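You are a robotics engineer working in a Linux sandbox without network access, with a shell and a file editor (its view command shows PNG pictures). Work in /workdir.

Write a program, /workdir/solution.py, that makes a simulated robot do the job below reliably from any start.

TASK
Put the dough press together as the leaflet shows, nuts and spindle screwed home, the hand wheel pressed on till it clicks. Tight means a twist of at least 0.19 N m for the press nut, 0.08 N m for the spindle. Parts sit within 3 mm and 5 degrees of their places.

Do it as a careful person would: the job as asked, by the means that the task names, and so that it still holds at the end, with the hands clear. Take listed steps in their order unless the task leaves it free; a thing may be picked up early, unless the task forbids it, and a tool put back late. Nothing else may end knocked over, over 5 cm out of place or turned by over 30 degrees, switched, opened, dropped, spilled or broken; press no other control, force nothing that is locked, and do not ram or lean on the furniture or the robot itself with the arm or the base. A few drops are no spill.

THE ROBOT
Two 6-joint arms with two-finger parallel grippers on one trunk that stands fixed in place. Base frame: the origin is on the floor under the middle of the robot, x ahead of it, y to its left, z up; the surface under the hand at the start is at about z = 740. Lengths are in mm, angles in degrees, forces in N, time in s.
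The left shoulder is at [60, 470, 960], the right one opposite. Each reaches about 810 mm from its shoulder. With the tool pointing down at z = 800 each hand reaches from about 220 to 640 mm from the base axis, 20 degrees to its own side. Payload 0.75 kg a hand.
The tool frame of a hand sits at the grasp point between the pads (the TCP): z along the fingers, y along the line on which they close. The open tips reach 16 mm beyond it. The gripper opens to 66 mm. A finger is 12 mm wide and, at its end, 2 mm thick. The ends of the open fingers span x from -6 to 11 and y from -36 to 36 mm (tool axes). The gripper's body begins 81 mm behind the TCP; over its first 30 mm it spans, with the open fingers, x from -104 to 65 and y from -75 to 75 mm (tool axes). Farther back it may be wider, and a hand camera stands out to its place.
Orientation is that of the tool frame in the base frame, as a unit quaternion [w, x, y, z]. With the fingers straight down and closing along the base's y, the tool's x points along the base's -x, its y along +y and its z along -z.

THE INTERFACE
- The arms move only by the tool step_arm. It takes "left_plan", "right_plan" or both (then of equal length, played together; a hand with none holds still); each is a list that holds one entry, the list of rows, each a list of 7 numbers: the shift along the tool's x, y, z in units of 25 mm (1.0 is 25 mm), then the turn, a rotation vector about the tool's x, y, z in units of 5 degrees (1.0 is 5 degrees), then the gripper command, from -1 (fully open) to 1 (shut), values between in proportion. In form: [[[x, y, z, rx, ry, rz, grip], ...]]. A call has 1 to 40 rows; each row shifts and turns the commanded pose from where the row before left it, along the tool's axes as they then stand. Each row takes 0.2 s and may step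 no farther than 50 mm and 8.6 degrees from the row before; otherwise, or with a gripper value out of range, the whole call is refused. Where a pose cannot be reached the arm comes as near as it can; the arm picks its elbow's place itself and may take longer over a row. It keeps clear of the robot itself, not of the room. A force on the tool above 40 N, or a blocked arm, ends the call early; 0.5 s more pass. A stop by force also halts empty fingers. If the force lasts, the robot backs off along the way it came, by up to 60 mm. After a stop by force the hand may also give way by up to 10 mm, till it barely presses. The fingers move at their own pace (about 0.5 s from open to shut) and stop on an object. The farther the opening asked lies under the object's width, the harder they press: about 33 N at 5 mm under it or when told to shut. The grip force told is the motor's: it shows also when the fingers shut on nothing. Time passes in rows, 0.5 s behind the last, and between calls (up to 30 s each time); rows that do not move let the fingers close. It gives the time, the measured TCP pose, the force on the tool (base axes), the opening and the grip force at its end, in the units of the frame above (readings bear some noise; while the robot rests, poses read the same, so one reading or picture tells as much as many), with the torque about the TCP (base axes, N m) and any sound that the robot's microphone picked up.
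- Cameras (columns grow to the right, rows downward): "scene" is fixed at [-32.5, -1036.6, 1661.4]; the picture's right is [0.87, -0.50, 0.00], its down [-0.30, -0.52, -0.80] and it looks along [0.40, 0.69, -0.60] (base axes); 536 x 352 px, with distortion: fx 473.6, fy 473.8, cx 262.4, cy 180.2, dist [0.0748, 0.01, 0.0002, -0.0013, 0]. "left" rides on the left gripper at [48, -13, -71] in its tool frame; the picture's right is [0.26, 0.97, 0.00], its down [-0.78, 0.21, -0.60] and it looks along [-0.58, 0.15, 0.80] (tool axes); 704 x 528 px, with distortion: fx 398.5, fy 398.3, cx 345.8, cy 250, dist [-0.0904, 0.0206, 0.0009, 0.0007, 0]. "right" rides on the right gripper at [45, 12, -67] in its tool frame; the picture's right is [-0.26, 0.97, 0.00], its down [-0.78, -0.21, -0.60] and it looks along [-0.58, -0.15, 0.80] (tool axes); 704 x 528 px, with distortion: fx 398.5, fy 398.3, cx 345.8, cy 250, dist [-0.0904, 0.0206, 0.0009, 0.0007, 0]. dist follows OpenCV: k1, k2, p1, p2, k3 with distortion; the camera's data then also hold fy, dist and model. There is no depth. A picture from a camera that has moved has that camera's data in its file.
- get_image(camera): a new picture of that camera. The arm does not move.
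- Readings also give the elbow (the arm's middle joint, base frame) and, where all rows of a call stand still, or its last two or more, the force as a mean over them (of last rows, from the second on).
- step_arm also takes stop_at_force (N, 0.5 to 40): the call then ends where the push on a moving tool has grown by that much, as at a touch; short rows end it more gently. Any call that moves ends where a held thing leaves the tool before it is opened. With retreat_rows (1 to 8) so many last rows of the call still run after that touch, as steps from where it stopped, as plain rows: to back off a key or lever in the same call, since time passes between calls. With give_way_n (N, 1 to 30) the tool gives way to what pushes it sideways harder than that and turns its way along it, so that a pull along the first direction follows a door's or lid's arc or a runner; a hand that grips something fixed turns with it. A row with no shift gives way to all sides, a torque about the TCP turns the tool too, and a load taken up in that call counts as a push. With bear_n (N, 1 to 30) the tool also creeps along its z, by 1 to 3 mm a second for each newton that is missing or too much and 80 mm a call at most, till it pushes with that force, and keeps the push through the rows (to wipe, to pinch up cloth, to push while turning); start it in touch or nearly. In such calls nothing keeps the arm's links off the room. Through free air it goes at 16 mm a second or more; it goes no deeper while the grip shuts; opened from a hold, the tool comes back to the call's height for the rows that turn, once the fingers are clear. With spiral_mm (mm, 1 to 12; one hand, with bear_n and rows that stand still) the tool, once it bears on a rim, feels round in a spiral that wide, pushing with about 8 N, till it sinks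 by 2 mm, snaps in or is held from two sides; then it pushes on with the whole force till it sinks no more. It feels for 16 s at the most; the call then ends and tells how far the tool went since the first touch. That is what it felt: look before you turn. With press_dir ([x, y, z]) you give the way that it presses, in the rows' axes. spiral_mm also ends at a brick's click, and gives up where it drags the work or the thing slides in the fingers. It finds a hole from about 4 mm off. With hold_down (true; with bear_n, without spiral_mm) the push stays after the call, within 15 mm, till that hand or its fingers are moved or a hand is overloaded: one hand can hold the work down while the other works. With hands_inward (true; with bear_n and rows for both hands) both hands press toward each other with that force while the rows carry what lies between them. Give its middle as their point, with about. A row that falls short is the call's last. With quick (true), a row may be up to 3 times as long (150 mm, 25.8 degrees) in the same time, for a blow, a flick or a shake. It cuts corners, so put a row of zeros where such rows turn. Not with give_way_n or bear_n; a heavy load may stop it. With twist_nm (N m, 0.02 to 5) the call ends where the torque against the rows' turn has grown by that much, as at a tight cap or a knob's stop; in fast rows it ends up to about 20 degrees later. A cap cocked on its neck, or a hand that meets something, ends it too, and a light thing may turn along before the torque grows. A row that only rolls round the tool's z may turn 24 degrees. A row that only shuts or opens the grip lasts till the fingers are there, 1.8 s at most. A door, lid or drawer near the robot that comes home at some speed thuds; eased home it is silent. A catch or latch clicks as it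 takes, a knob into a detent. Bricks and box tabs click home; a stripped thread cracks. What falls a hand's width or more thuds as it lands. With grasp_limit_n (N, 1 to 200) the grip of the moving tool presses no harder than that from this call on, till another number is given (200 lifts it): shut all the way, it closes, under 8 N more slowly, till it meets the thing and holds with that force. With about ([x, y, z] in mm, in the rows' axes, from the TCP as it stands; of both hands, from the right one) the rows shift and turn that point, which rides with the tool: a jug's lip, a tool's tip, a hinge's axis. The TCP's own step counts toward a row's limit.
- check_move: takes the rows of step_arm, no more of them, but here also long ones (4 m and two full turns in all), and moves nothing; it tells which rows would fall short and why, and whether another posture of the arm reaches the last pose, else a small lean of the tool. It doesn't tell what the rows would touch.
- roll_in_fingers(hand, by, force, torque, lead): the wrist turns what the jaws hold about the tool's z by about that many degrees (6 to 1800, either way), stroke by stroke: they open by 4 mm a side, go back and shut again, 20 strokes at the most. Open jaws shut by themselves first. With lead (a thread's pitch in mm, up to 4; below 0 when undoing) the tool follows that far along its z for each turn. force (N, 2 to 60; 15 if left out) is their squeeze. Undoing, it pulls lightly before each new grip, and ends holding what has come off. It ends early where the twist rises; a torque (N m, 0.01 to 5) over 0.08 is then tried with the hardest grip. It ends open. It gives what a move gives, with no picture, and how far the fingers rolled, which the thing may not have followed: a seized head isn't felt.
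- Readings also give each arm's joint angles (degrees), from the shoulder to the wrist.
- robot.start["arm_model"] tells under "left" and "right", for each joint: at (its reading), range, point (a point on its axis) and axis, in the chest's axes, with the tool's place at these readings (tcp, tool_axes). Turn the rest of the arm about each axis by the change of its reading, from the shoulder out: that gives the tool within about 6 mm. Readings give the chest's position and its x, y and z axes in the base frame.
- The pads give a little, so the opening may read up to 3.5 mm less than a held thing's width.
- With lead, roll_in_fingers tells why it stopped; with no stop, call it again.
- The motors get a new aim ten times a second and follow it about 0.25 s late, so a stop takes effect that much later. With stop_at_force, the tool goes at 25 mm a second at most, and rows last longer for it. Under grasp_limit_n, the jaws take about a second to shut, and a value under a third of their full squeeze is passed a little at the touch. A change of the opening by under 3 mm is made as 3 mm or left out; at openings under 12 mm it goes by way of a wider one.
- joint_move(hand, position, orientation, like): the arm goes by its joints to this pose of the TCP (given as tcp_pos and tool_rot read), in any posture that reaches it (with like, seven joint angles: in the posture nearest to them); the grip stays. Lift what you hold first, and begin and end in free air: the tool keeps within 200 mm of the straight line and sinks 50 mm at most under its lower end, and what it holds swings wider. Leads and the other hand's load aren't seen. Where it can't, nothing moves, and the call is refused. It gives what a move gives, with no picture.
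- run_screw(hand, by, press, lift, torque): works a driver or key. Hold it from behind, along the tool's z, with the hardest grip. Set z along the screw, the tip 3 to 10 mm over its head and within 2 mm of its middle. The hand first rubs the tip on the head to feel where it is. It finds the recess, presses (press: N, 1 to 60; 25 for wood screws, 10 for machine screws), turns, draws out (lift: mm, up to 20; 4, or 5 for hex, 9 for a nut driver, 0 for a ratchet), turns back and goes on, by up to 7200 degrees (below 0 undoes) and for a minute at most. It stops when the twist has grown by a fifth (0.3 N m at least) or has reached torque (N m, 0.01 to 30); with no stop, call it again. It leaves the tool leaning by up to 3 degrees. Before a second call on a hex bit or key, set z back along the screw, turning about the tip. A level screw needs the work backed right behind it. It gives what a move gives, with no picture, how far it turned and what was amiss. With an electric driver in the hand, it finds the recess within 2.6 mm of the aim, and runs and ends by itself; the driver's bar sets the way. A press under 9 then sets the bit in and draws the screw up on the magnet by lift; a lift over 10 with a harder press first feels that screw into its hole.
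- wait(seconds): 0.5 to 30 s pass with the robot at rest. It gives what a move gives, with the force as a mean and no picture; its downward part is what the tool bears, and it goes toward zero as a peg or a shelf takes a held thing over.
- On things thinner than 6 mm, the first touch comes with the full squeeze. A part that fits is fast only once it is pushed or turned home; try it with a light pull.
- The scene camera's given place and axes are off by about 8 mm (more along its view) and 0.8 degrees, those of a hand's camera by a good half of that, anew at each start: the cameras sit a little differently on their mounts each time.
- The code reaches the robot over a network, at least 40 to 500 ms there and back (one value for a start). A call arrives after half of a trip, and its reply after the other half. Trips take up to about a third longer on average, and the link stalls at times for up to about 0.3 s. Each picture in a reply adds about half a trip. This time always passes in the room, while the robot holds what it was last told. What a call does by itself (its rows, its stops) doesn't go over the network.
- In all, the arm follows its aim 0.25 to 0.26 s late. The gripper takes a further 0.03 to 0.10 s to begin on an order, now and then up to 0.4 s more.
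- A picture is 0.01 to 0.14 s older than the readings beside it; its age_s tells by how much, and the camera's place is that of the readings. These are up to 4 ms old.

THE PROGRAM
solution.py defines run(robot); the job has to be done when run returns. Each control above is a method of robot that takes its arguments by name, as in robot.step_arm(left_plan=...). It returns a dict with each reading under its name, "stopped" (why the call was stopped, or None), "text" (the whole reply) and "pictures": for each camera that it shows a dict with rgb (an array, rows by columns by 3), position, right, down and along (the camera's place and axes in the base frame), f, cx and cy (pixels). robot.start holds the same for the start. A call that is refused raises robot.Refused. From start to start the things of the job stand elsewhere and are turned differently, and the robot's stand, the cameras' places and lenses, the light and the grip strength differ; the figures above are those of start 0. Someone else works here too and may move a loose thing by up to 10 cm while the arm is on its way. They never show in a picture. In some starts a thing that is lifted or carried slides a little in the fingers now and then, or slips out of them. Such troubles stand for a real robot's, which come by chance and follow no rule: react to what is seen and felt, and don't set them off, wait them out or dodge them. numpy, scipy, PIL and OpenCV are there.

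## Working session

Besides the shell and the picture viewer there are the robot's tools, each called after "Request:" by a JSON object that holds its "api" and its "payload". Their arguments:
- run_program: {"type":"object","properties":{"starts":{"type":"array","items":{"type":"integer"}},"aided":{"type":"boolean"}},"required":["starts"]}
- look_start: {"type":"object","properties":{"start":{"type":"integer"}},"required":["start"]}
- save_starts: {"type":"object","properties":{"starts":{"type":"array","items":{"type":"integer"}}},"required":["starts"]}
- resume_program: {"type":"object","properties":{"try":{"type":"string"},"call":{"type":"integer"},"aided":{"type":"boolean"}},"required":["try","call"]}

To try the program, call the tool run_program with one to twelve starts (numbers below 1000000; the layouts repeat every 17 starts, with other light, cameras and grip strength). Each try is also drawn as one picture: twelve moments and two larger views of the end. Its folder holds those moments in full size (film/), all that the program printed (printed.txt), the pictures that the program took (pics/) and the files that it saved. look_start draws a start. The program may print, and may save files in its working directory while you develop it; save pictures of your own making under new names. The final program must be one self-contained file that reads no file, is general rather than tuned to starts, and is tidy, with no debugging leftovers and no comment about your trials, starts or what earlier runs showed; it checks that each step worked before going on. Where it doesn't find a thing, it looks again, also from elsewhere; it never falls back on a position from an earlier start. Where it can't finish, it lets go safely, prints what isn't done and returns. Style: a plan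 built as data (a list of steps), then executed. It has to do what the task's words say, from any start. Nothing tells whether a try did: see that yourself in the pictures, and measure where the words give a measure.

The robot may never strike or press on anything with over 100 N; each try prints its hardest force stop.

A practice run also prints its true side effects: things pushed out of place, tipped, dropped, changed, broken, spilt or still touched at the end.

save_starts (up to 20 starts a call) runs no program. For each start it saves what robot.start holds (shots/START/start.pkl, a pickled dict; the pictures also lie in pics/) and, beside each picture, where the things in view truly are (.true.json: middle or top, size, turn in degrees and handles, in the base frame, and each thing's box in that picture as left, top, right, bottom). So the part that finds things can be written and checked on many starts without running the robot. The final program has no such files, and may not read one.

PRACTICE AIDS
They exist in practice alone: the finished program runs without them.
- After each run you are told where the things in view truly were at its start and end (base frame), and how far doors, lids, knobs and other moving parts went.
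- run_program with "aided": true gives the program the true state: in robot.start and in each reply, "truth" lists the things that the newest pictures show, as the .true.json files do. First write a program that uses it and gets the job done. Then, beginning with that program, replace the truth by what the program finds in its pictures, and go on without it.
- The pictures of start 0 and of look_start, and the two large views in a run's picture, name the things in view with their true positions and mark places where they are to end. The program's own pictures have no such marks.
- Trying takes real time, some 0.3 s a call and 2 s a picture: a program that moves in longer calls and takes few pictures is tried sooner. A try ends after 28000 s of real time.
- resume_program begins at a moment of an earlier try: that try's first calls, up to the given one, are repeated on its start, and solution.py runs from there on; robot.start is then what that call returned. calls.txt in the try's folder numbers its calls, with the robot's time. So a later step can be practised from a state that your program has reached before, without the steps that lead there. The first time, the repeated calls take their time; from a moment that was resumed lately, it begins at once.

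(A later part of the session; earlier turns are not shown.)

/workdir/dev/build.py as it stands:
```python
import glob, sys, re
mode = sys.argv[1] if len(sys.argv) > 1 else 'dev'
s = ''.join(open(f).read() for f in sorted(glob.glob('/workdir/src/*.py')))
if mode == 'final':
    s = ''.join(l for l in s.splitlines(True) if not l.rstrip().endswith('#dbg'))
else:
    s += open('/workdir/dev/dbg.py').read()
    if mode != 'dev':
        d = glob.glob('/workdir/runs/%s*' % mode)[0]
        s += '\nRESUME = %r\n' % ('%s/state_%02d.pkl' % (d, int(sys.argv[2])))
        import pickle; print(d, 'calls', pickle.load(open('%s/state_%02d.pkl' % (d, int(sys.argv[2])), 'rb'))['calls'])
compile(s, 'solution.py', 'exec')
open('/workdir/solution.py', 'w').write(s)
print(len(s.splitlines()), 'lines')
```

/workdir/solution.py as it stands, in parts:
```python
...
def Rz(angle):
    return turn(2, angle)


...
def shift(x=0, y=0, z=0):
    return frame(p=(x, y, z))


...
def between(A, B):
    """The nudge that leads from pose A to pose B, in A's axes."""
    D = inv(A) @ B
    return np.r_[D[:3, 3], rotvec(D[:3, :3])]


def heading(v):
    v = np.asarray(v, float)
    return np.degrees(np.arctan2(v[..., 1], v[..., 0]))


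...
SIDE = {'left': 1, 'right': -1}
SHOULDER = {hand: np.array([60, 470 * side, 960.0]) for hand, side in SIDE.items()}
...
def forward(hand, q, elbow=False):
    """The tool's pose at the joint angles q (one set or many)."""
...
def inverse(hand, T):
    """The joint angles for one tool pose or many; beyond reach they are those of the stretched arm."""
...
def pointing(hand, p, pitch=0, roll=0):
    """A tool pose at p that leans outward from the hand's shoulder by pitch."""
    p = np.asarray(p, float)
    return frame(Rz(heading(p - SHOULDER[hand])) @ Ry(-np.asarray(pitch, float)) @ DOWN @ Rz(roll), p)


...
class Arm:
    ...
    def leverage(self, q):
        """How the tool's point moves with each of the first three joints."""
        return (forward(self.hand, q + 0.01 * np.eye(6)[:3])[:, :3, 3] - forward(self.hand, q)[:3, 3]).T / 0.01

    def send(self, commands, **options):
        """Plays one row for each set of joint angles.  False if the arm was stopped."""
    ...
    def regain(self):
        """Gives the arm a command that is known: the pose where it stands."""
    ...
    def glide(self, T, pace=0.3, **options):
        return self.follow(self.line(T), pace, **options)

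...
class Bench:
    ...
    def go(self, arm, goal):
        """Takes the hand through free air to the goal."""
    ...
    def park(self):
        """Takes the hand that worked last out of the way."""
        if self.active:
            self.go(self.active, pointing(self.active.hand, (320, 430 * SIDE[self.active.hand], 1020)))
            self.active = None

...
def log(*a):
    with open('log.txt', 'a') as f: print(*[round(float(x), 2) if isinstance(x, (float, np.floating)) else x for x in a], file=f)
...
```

View /workdir/dev/v.jpg

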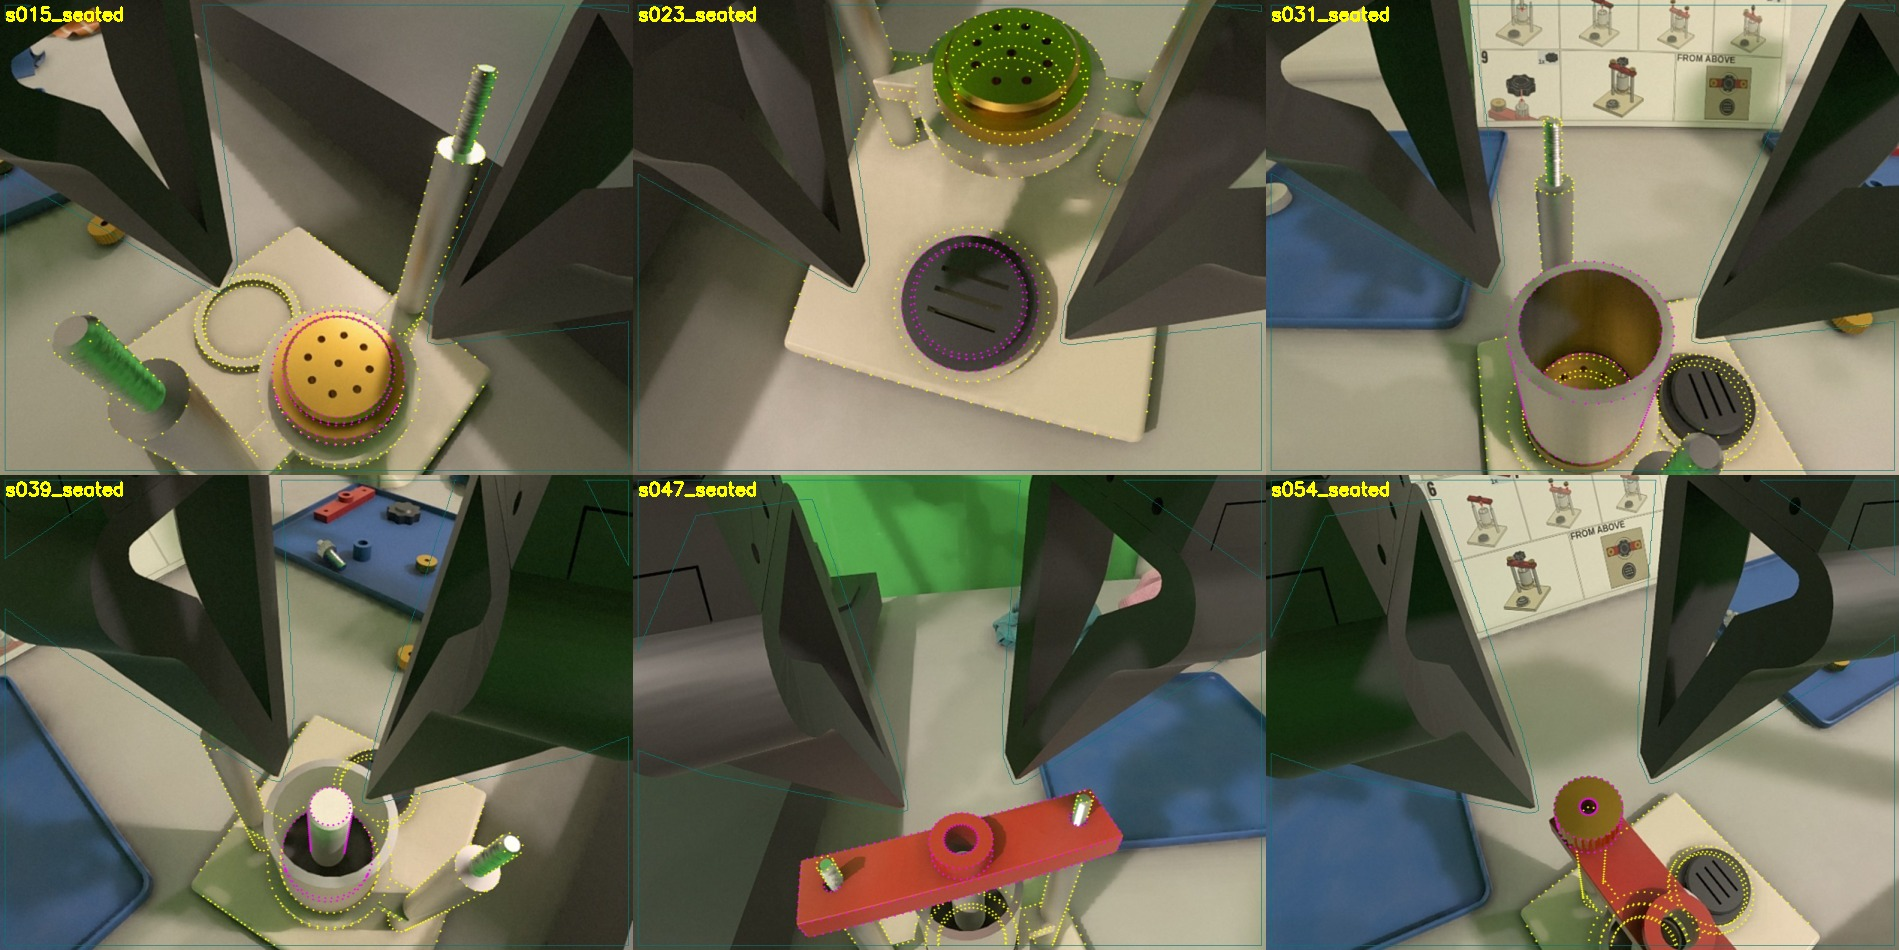

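```bash
cd /workdir; grep -v "^    send\|route" runs/012_start3/log.txt | cut -c1-140 | awk 'NR<=78'
```

```text
    regain [ 0.03  0.27  0.07 -0.1  -0.03  0.  ] 
    regain [ 0.06  0.35  0.12 -0.03  0.08  0.03] 
-- left (300, 0, 960) (0.3, 0.3, 0.3, 0.5, 0.5, 0.5) 0.03
miss [-2.07  0.1  -4.06] [0.36 0.59 0.12] lag [-0.1   0.47  0.22  0.06 -0.21 -0.27]
miss [ 0.63  0.1  -0.36] [-0.04  0.16 -0.13] lag [-0.15  0.67 -0.07  0.02  0.03 -0.19]
miss [ 0.43  1.9  -3.16] [-0.21  0.53 -0.13] lag [-0.21  0.8   0.31 -0.19  0.05 -0.1 ]
down [ 0.13 -1.1   1.64] [ 0.14 -0.22  0.12] lag [-0.22  1.11 -0.09 -0.06  0.38 -0.08]
wait [ 0.13 -1.1   1.44]
-- left (300, 0, 960) (0.3, 0.3, 0.3, 0.5, 0.5, 0.5) 0.03
miss [1.01 0.23 0.26] [-0.12 -0.2   0.34] lag [-0.17  0.44  0.47 -0.31 -0.18 -0.51]
miss [ 0.21 -0.87  1.26] [ 0.17 -0.37 -0.33] lag [-0.22  0.31  0.46 -0.14 -0.42 -0.23]
miss [-0.99  1.13 -1.64] [-0.08  0.31  0.18] lag [-0.15  0.22  0.94 -0.21 -0.49 -0.34]
down [ 1.11 -2.17  2.06] [ 0.21 -0.53 -0.23] lag [-0.03  0.36  0.29 -0.    0.22 -0.2 ]
wait [ 1.21 -1.77  0.76]
-- left (300, 0, 960) (0.4, 0.6, 0.6, 0.5, 0.5, 0.5) 0.03
miss [ 0.43 -0.06  1.4 ] [-0.   -0.   -0.21] lag [-0.25  0.39  0.55 -0.21 -0.17 -0.17]
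miss [-1.07  0.04  0.9 ] [ 0.1  -0.06  0.14] lag [-0.18  0.18  0.75 -0.12 -0.22 -0.25]
miss [-0.87 -0.16 -0.8 ] [0.22 0.14 0.14] lag [-0.17  0.24  0.79  0.1  -0.18 -0.39]
down [-0.17 -1.96  0.7 ] [ 0.23 -0.28  0.24] lag [-0.12  0.61  0.33  0.33  0.25 -0.61]
wait [-0.17 -1.96  0.4 ]
-- left (300, 0, 960) (0.4, 0.6, 0.6, 0.5, 0.5, 0.5) 0.03
miss [ 0.03 -0.02  0.87] [-0.08 -0.35 -0.06] lag [-0.19 -0.08  1.19  0.02 -0.62 -0.29]
miss [ 0.33  1.08 -3.13] [-0.23  0.28 -0.06] lag [-0.19 -0.02  1.68 -0.21 -0.89 -0.22]
miss [-0.97  0.28  0.57] [-0.08  0.32 -0.06] lag [-0.08  0.09  1.38 -0.29 -0.38 -0.05]
down [ 0.63 -2.92  3.67] [ 0.19 -0.79 -0.22] lag [ 0.18  0.44  0.69 -0.1   0.16  0.42]
wait [ 0.63 -2.72  3.17]
-- left (300, 0, 960) (0.4, 0.6, 0.6, 0, 0, 0) 0.06
miss [ 2.02 -2.63  2.48] [ 0.23 -0.95  0.12] lag [-0.24  0.27  0.82 -0.06 -0.24 -0.08]
miss [ 0.72 -2.83  2.78] [-0.19 -0.96  0.38] lag [-0.1   0.12  0.56 -0.08 -0.3  -0.04]
miss [ 1.82  0.57 -1.32] [-0.2  -0.55  0.38] lag [-0.23 -0.3   1.55 -0.1  -0.87 -0.3 ]
down [ 1.52 -2.23 -0.42] [-0.2  -0.55  0.22] lag [-0.19 -0.09  1.26 -0.1  -0.22  0.02]
wait [ 1.42 -2.43 -0.92]
-- left (300, 0, 960) (0.4, 0.6, 0.6, 0, 0, 0) 0.06
miss [ 2.48 -3.2  -8.32] [-0.12 -0.2   0.26] lag [-0.22 -0.1   1.42 -0.02 -0.79 -0.1 ]
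miss [ 1.58 -1.3   0.98] [-0.19 -0.96  0.42] lag [-0.24 -0.52  1.97 -0.08 -0.85 -0.27]
miss [ 3.08 -4.5  -0.82] [-0.19 -0.96  0.26] lag [-0.25  0.07  1.1  -0.08 -0.42 -0.25]
down [-0.02 -2.5   3.08] [-0.32 -0.74  0.26] lag [-0.    1.75  0.74 -0.22 -0.   -0.35]
wait [-0.22 -2.3   3.48]
-- left (300, 20, 830) (0.3, 0.3, 0.3, 0.5, 0.5, 0.5) 0.03
miss [-9.92 17.63 -0.2 ] [ 0.58  5.4  -2.37] lag [-0.11  0.17  0.69 -0.22 -0.34 -0.15]
miss [-0.12 -1.27 -0.4 ] [ 0.14 -0.22 -0.17] lag [-0.08  0.26  0.6  -0.07 -0.56 -0.02]
miss [ 0.08  2.03 -2.  ] [-0.02  0.41  0.24] lag [-0.19  0.37  0.81 -0.09 -0.47 -0.35]
down [ 0.78 -1.57  2.  ] [-0.04 -0.51 -0.33] lag [-0.17  0.19  0.73 -0.13  0.    0.02]
wait [ 0.68 -1.57  1.5 ]
-- left (300, 20, 830) (0.3, 0.3, 0.3, 0.5, 0.5, 0.5) 0.03
miss [ 1.72 -0.71  1.92] [-0.12 -0.2  -0.21] lag [-0.28  0.35  0.45 -0.22 -0.29 -0.17]
miss [-2.88  0.09 -2.08] [0.06 0.1  0.2 ] lag [-0.03  0.33  0.93 -0.15 -0.65 -0.14]
miss [ 2.22 -0.91  3.22] [-0.12 -0.2  -0.06] lag [-0.15  0.28  0.35 -0.28 -0.22 -0.16]
down [-0.38 -1.61  0.02] [-0.1  -0.61 -0.06] lag [ 0.01  0.11  0.66 -0.39 -0.5   0.11]
wait [-0.58 -1.01 -0.78]
-- left (300, 20, 830) (0.4, 0.6, 0.6, 0.5, 0.5, 0.5) 0.03
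miss [-1.87  0.35 -2.25] [0.16 0.04 0.01] lag [-0.05  0.27  0.84 -0.11 -0.65 -0.14]
miss [ 0.53  0.65 -0.15] [-0.26  0.02  0.01] lag [-0.03  0.24  0.94 -0.39 -0.7  -0.02]
miss [-1.27  0.65 -0.35] [ 0.08  0.35 -0.09] lag [ 0.03  0.28  0.93 -0.3  -0.38  0.09]
down [ 1.03 -3.25  1.25] [ 0.1  -0.73 -0.09] lag [ 0.12  0.32  0.59  0.02 -0.18  0.24]
wait [ 0.93 -3.15  0.65]
-- left (300, 20, 830) (0.4, 0.6, 0.6, 0.5, 0.5, 0.5) 0.03
miss [ 0.34 -2.06  2.08] [ 0.06 -0.57  0.25] lag [-0.06  0.1   0.83 -0.24 -0.67 -0.13]
miss [ 0.14  1.04 -3.52] [-0.37  0.49 -0.06] lag [ 0.01  0.57  0.69 -0.64 -0.51  0.17]
miss [-0.56  0.44 -0.62] [ 0.16  0.04 -0.  ] lag [-0.01  0.53  0.91 -0.47 -0.64  0.07]
down [ 2.64 -2.46  2.98] [-0.3  -1.16 -0.  ] lag [-0.03  0.15  1.   -0.23 -0.62  0.2 ]
wait [ 2.34 -2.16  2.28]
-- left (300, 20, 830) (0.4, 0.6, 0.6, 0, 0, 0) 0.06
miss [ 3.1  -3.7   3.46] [-0.32 -1.41  0.06] lag [-0.04  0.2   0.81 -0.25 -0.74  0.16]
miss [ 3.1  -2.7   0.86] [-0.3  -1.16  0.22] lag [-0.09  0.09  0.84 -0.22 -0.83  0.04]
miss [ 2.1  -0.8  -3.34] [-0.35 -0.59 -0.03] lag [-0.12  0.31  1.14 -0.29 -0.85  0.22]
down [ 2.4  -2.9   1.06] [-0.28 -0.9   0.22] lag [-0.1   0.32  0.9  -0.2  -0.43  0.13]
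wait [ 2.2  -2.7   0.56]
-- left (300, 20, 830) (0.4, 0.6, 0.6, 0, 0, 0) 0.06
miss [ 3.64 -4.38  4.  ] [-0.27 -1.57  0.18] lag [-0.17 -0.    0.9  -0.2  -0.77  0.12]
miss [ 0.74  0.42 -4.2 ] [-0.33 -0.33  0.28] lag [-0.14  0.13  1.53 -0.27 -0.85  0.11]
miss [ 4.74 -5.08  1.1 ] [-0.37 -1.51  0.12] lag [-0.19  0.32  0.96 -0.31 -0.89  0.19]
down [ 2.14 -3.38  0.8 ] [-0.23 -1.06  0.28] lag [-0.13  0.31  0.82 -0.16 -0.66  0.09]
wait [ 1.94 -3.08  0.2 ]
    regain [-0.16  0.13  0.59 -0.12 -0.14 -0.02] 
-- right (320, -20, 930) (0.3, 0.3, 0.3, 0.5, 0.5, 0.5) 0.03
miss [-3.54  0.03 -3.76] [-0.09  0.61 -0.26] lag [-0.01  0.33  0.5  -0.21 -0.2  -0.16]
miss [ 1.76 -0.47 -2.36] [-0.16  0.04 -0.  ] lag [-0.27  0.56  0.56 -0.05 -0.44 -0.44]
```

```bash
cd /workdir; cat > dev/x1.py <<'EOF'

def run(robot):
    bench = Bench(robot)
    dice = np.random.default_rng(1)
    hand = 'left' if robot.start['left_tcp_pos'][2] % 0.2 < 0.1 else 'right'
    other = bench.arms['right' if hand == 'left' else 'left']; other.regain(); bench.active = other; bench.park()
    arm = bench.arms[hand]; arm.regain()
    for p in [(300, 0, 930), (320, 40 * SIDE[hand], 800)]:
        bench.go(arm, pointing(hand, np.add(p, (0, 0, 30))))
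        for back, n in (((0.9, 2.0, 1.8, 0, -1.2, 0), 5), ((0.9, 2.0, 1.8, 0, -1.2, 0), 12), (None, 0)):
            for k in range(2):
                T = pointing(hand, p + dice.uniform(-3, 3, 3)); q = inverse(hand, T)
                out = Rz(heading(T[:3, 3] - SHOULDER[hand]))
                arm.glide(shift(z=25) @ T, 0.2)
                log('--', hand, p, back, n)
                if back:
                    c = q - np.array([-0.2, 0.35, 0.2, 0, 0.2, 0])
                    for it in range(3):
                        arm.send([(arm.command + c - back) / 2, c - back, c - back] + [c - np.multiply(back, (1 - (j + 1) / n) ** 1.5) for j in range(n)])
                        miss = (arm.pose - T)[:3, 3]
                        log('miss', miss @ out, between(T, arm.pose)[3:], 'lag', arm.reading - arm.command)
                        c = c - np.r_[np.linalg.solve(arm.leverage(q), miss), 0, 0, 0]
                else:
                    arm.glide(shift(*(out @ (8, -6 * -SIDE[hand], 22))) @ T, 0.1); arm.glide(shift(*(out @ (4, -3 * -SIDE[hand], 12))) @ T, 0.05)
                    for it in range(5):
                        miss = (arm.pose - T)[:3, 3]
                        log('creep', miss @ out, between(T, arm.pose)[3:], 'lag', arm.reading - arm.command)
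                        C = forward(hand, arm.command)
                        arm.send([inverse(hand, shift(*(-miss * (0.7, 0.7, 0.4) * s)) @ C) for s in (0.3, 0.6, 0.85, 1)])
                    log('creep', (arm.pose - T)[:3, 3] @ out, between(T, arm.pose)[3:], 'lag', arm.reading - arm.command)
                C = forward(hand, arm.command)
                arm.send([inverse(hand, shift(z=-8 * s) @ C) for s in (0.15, 0.35, 0.55, 0.75, 0.9, 1)])
                log('down', (arm.pose - T)[:3, 3] @ out, between(T, arm.pose)[3:], 'lag', arm.reading - arm.command)
EOF
python dev/build.py; cat dev/x1.py >> solution.py
```

```text
1678 lines
```

Request:
{"api": "run_program", "payload": {"starts": [3], "aided": true}}

```text
start 3: the program ran to its end; ended at 181 s after 81 calls; force stops 0; side effects: none; picture: runs/013_start3/film.png
truly, at the start (base frame, mm): press stand middle [591.0, -8.0, 823.0], turned -129.0 degrees; ribbon die middle [463.0, 281.0, 752.0], turned -132.0 degrees; noodle die middle [473.0, 200.0, 752.0], turned -178.0 degrees; press barrel middle [542.0, 173.0, 773.0], turned -1.0 degrees; piston middle [670.0, 205.0, 776.0], turned -177.0 degrees; yoke middle [629.0, -268.0, 754.0], turned -124.0 degrees; press nut middle [467.0, -291.0, 751.0], turned 180.0 degrees; press nut middle [303.0, -198.0, 747.0], turned -73.0 degrees; spindle middle [530.0, -247.0, 754.0], turned 126.0 degrees; hand wheel middle [503.0, -368.0, 752.0], turned -135.0 degrees; yoke tray middle [560.0, -290.0, 752.0], turned -90.0 degrees; barrel tray middle [560.0, 260.0, 747.0], turned -88.0 degrees
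truly, at the end (base frame, mm): press stand middle [591.0, -8.0, 823.0], turned -129.0 degrees; ribbon die middle [463.0, 281.0, 752.0], turned -132.0 degrees; noodle die middle [473.0, 200.0, 752.0], turned -178.0 degrees; press barrel middle [542.0, 173.0, 773.0], turned -1.0 degrees; piston middle [670.0, 205.0, 776.0], turned -177.0 degrees; yoke middle [629.0, -268.0, 754.0], turned -124.0 degrees; press nut middle [467.0, -291.0, 751.0], turned 180.0 degrees; press nut middle [303.0, -198.0, 747.0], turned -73.0 degrees; spindle middle [530.0, -247.0, 754.0], turned 126.0 degrees; hand wheel middle [503.0, -368.0, 752.0], turned -135.0 degrees; barrel tray middle [560.0, 260.0, 747.0], turned -88.0 degrees; blue tea towel middle [540.0, -627.0, 761.0], its own corners [[530.0, -572.0, 741.0], [611.0, -721.0, 741.0], [559.0, -717.0, 757.0], [444.0, -517.0, 741.0]], 23% lying open; yoke tray middle [560.0, -290.0, 752.0], turned -90.0 degrees; orange dish cloth middle [285.0, -721.0, 752.0], its own corners [[243.0, -702.0, 741.0], [205.0, -744.0, 740.0], [378.0, -819.0, 741.0], [359.0, -644.0, 741.0]], 46% lying open
```

```bash
cd /workdir; grep -v "^    send\|route" runs/013_start3/log.txt | cut -c1-140
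```

```text
    regain [ 0.06  0.36  0.15 -0.03  0.04  0.03] 
    regain [ 0.01  0.32  0.12 -0.08  0.02 -0.02] 
-- left (300, 0, 930) (0.9, 2.0, 1.8, 0, -1.2, 0) 5
miss [ 0.46 -0.43  0.04] [ 0.1  -0.06 -0.04] lag [-0.19  0.41  0.09  0.1   0.19  0.03]
miss [ 1.19  0.77 -0.06] [ 0.08 -0.31 -0.04] lag [-0.27  0.44  0.05  0.08 -0.11 -0.09]
miss [-0.43 -0.19 -0.16] [ 0.1  -0.06  0.12] lag [-0.25  0.45  0.07  0.1  -0.01 -0.15]
down [-1.29 -0.54 -9.06] [0.08 0.35 0.12] lag [-0.21  0.64 -0.09  0.08  0.38 -0.1 ]
-- left (300, 0, 930) (0.9, 2.0, 1.8, 0, -1.2, 0) 5
miss [ 1.23 -0.17  0.36] [ 0.14 -0.22  0.09] lag [-0.23  0.46 -0.07  0.14  0.14 -0.13]
miss [ 0.02 -0.34 -1.44] [ 0.1  -0.06 -0.07] lag [-0.18  0.48  0.17  0.1  -0.14  0.06]
miss [-0.79 -0.6   0.36] [0.06 0.1  0.03] lag [-0.1   0.54 -0.    0.06  0.27  0.01]
down [-1.06 -0.68 -6.64] [ 0.1  -0.06  0.18] lag [-0.11  0.32  0.19  0.1   0.14 -0.16]
-- left (300, 0, 930) (0.9, 2.0, 1.8, 0, -1.2, 0) 12
miss [ 1.36 -0.32  0.2 ] [ 0.1  -0.06 -0.01] lag [-0.2   0.64 -0.35  0.1   0.4   0.  ]
miss [-0.83 -0.43 -1.9 ] [-0.   -0.    0.14] lag [-0.12  0.37  0.49 -0.   -0.29 -0.1 ]
miss [ 0.82 -0.27  1.6 ] [-0.01 -0.67 -0.01] lag [-0.09  0.2   0.48 -0.01 -0.49  0.05]
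down [ 0.6  -0.49 -5.9 ] [-0.01 -0.67 -0.01] lag [-0.06  0.15  0.47 -0.01 -0.43  0.07]
-- left (300, 0, 930) (0.9, 2.0, 1.8, 0, -1.2, 0) 12
miss [ 1.15 -1.1  -0.23] [-0.02 -0.26  0.19] lag [-0.07  0.42  0.12 -0.02 -0.05 -0.06]
miss [-0.05  0.07 -0.43] [-0.02 -0.26 -0.22] lag [-0.08  0.33  0.37 -0.02 -0.31  0.22]
miss [-0.37  0.11 -1.73] [-0.06 -0.1  -0.06] lag [-0.08  0.47  0.45 -0.06 -0.32  0.08]
down [ 0.34 -0.7  -8.33] [-0.06 -0.1   0.04] lag [ 0.01  0.62 -0.09 -0.06  0.06  0.07]
-- left (300, 0, 930) None 0
creep [ 5.29  2.38 12.88] [-0.1   0.06  0.22] lag [-0.03  2.72 -0.88  0.    0.77 -0.31]
creep [0.54 1.21 6.78] [-0.1   0.06  0.22] lag [-0.09  2.51 -0.29  0.01  0.4  -0.37]
creep [ 0.48 -0.22  4.48] [-0.06 -0.1   0.12] lag [-0.04  2.47 -0.29  0.05  0.28 -0.23]
creep [ 0.7  -0.89  4.28] [-0.12 -0.2   0.12] lag [ 0.07  2.5  -0.64 -0.01  0.51 -0.11]
creep [ 0.52 -1.25  3.08] [-0.12 -0.2   0.12] lag [ 0.18  2.57 -0.87 -0.01  0.66 -0.  ]
creep [-1.89 -0.92  0.88] [-0.06 -0.1   0.12] lag [ 0.22  2.19 -0.01  0.04  0.28  0.03]
down [-0.99 -0.03 -3.02] [-0.1  -0.61  0.12] lag [ 0.14  1.91 -0.3   0.    0.34 -0.04]
-- left (300, 0, 930) None 0
creep [ 3.09  1.44 10.88] [-0.12 -0.2   0.  ] lag [ 0.05  2.01  0.64 -0.03 -0.48  0.02]
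creep [ 1.65 -0.08  6.68] [-0.06 -0.1  -0.06] lag [ 0.08  2.34  0.04  0.03 -0.11  0.1 ]
creep [ 0.53 -0.29  5.18] [-0.12 -0.2  -0.06] lag [ 0.13  2.26 -0.04 -0.03 -0.05  0.16]
creep [ 0.8  -0.2   3.38] [-0.24 -0.39  0.  ] lag [ 0.19  2.27 -0.1  -0.15 -0.2   0.17]
creep [-1.35 -0.24  1.18] [-0.12 -0.2   0.  ] lag [ 0.17  2.07  0.41 -0.03 -0.32  0.13]
creep [-1.35 -0.24  1.58] [-0.12 -0.2   0.  ] lag [ 0.18  1.81  0.7  -0.03 -0.35  0.15]
down [ 1.29 -0.34 -0.22] [-0.19 -0.96  0.  ] lag [ 0.22  1.7  -0.29 -0.1  -0.01  0.2 ]
-- left (320, 40, 800) (0.9, 2.0, 1.8, 0, -1.2, 0) 5
miss [ 2.92 -1.89 -1.8 ] [-0.13 -0.46  0.08] lag [ 0.06  0.77 -0.21 -0.15 -0.26  0.26]
miss [-0.31  1.09  0.9 ] [-0.07 -0.36 -0.12] lag [-0.08  0.59 -0.06 -0.08 -0.29  0.06]
miss [1.18 0.08 0.8 ] [-0.07 -0.36 -0.02] lag [-0.09  0.69 -0.43 -0.08 -0.06  0.08]
down [-0.74 -0.98 -8.7 ] [-0.11 -0.2   0.14] lag [ 0.05  0.61  0.05 -0.13 -0.31  0.09]
-- left (320, 40, 800) (0.9, 2.0, 1.8, 0, -1.2, 0) 5
miss [ 2.64 -2.03 -0.78] [-0.13 -0.46  0.1 ] lag [ 0.08  0.62 -0.14 -0.15 -0.18  0.25]
miss [ 0.28  1.02 -0.08] [-0.13 -0.46 -0.05] lag [-0.03  0.54  0.02 -0.14 -0.48  0.06]
miss [-1.1  -0.49  0.12] [-0.13 -0.46  0.1 ] lag [ 0.02  0.33  0.41 -0.15 -0.67  0.08]
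down [-0.86 -0.86 -6.88] [-0.13 -0.46  0.1 ] lag [ 0.07  0.28  0.28 -0.15 -0.5   0.12]
-- left (320, 40, 800) (0.9, 2.0, 1.8, 0, -1.2, 0) 12
miss [ 1.89 -2.18  0.05] [-0.08 -0.61  0.33] lag [ 0.08  0.3   0.28 -0.09 -0.45 -0.  ]
miss [-2.21  1.27 -3.45] [-0.03  0.41 -0.08] lag [-0.08  0.77  0.15 -0.04  0.05 -0.03]
miss [ 3.35 -0.37  2.35] [-0.29 -0.76  0.17] lag [ 0.06  0.72 -0.27 -0.34 -0.14  0.15]
down [ 3.65 -1.03 -5.75] [-0.29 -0.76  0.17] lag [ 0.14  0.79 -0.4  -0.34 -0.09  0.23]
-- left (320, 40, 800) (0.9, 2.0, 1.8, 0, -1.2, 0) 12
miss [ 3.49 -0.53 -1.92] [-0.33 -0.34  0.14] lag [-0.01  0.95 -0.53 -0.37 -0.01  0.23]
miss [-0.54 -0.45  0.78] [-0.33 -0.34  0.24] lag [ 0.04  0.65 -0.12 -0.37 -0.33  0.12]
miss [ 0.13  0.67 -0.52] [-0.31 -0.09 -0.01] lag [-0.04  0.87 -0.44 -0.36  0.02  0.24]
down [ 0.26  0.12 -7.72] [-0.27 -0.24  0.09] lag [ 0.    0.73 -0.35 -0.31 -0.09  0.16]
-- left (320, 40, 800) None 0
creep [ 5.75  2.38 12.16] [-0.28 -0.5   0.11] lag [ 0.13  0.86 -0.47 -0.62 -0.23  0.01]
creep [0.96 1.41 5.86] [-0.31 -0.09  0.11] lag [ 0.07  1.12 -0.67 -0.66  0.11 -0.02]
creep [0.41 0.11 4.26] [-0.37 -0.19  0.01] lag [ 0.12  1.02 -0.62 -0.72  0.07  0.17]
creep [-0.31  0.07  2.56] [-0.37 -0.19  0.01] lag [ 0.12  0.94 -0.48 -0.72  0.01  0.17]
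creep [-0.45  0.04  2.26] [-0.37 -0.19  0.01] lag [ 0.12  0.81 -0.38 -0.72  0.04  0.17]
creep [-0.43 -0.32  0.76] [-0.37 -0.19  0.01] lag [ 0.15  0.82 -0.27 -0.73 -0.08  0.21]
down [ 0.44 -0.61 -7.04] [-0.33 -0.34  0.01] lag [ 0.17  0.87 -0.42 -0.68 -0.14  0.22]
-- left (320, 40, 800) None 0
creep [ 3.33  2.82 10.7 ] [-0.26  0.01 -0.33] lag [ 0.13  0.79 -0.5  -0.58 -0.01  0.38]
creep [0.12 0.44 3.6 ] [-0.3   0.17 -0.33] lag [ 0.19  1.01 -0.31 -0.63 -0.27  0.48]
creep [0.05 0.13 2.5 ] [-0.36  0.07 -0.33] lag [ 0.21  0.92 -0.21 -0.69 -0.37  0.54]
creep [-0.21 -0.3   2.1 ] [-0.3   0.17 -0.33] lag [ 0.23  0.89 -0.28 -0.63 -0.17  0.52]
creep [-0.84 -0.38  0.6 ] [-0.34  0.32 -0.33] lag [ 0.28  0.91 -0.18 -0.68 -0.14  0.6 ]
creep [-0.87 -0.24 -0.5 ] [-0.39  0.48 -0.33] lag [ 0.31  0.98 -0.13 -0.73 -0.1   0.65]
down [-0.07 -0.26 -7.  ] [-0.34  0.32 -0.33] lag [ 0.3   0.9  -0.3  -0.69 -0.01  0.63]
```

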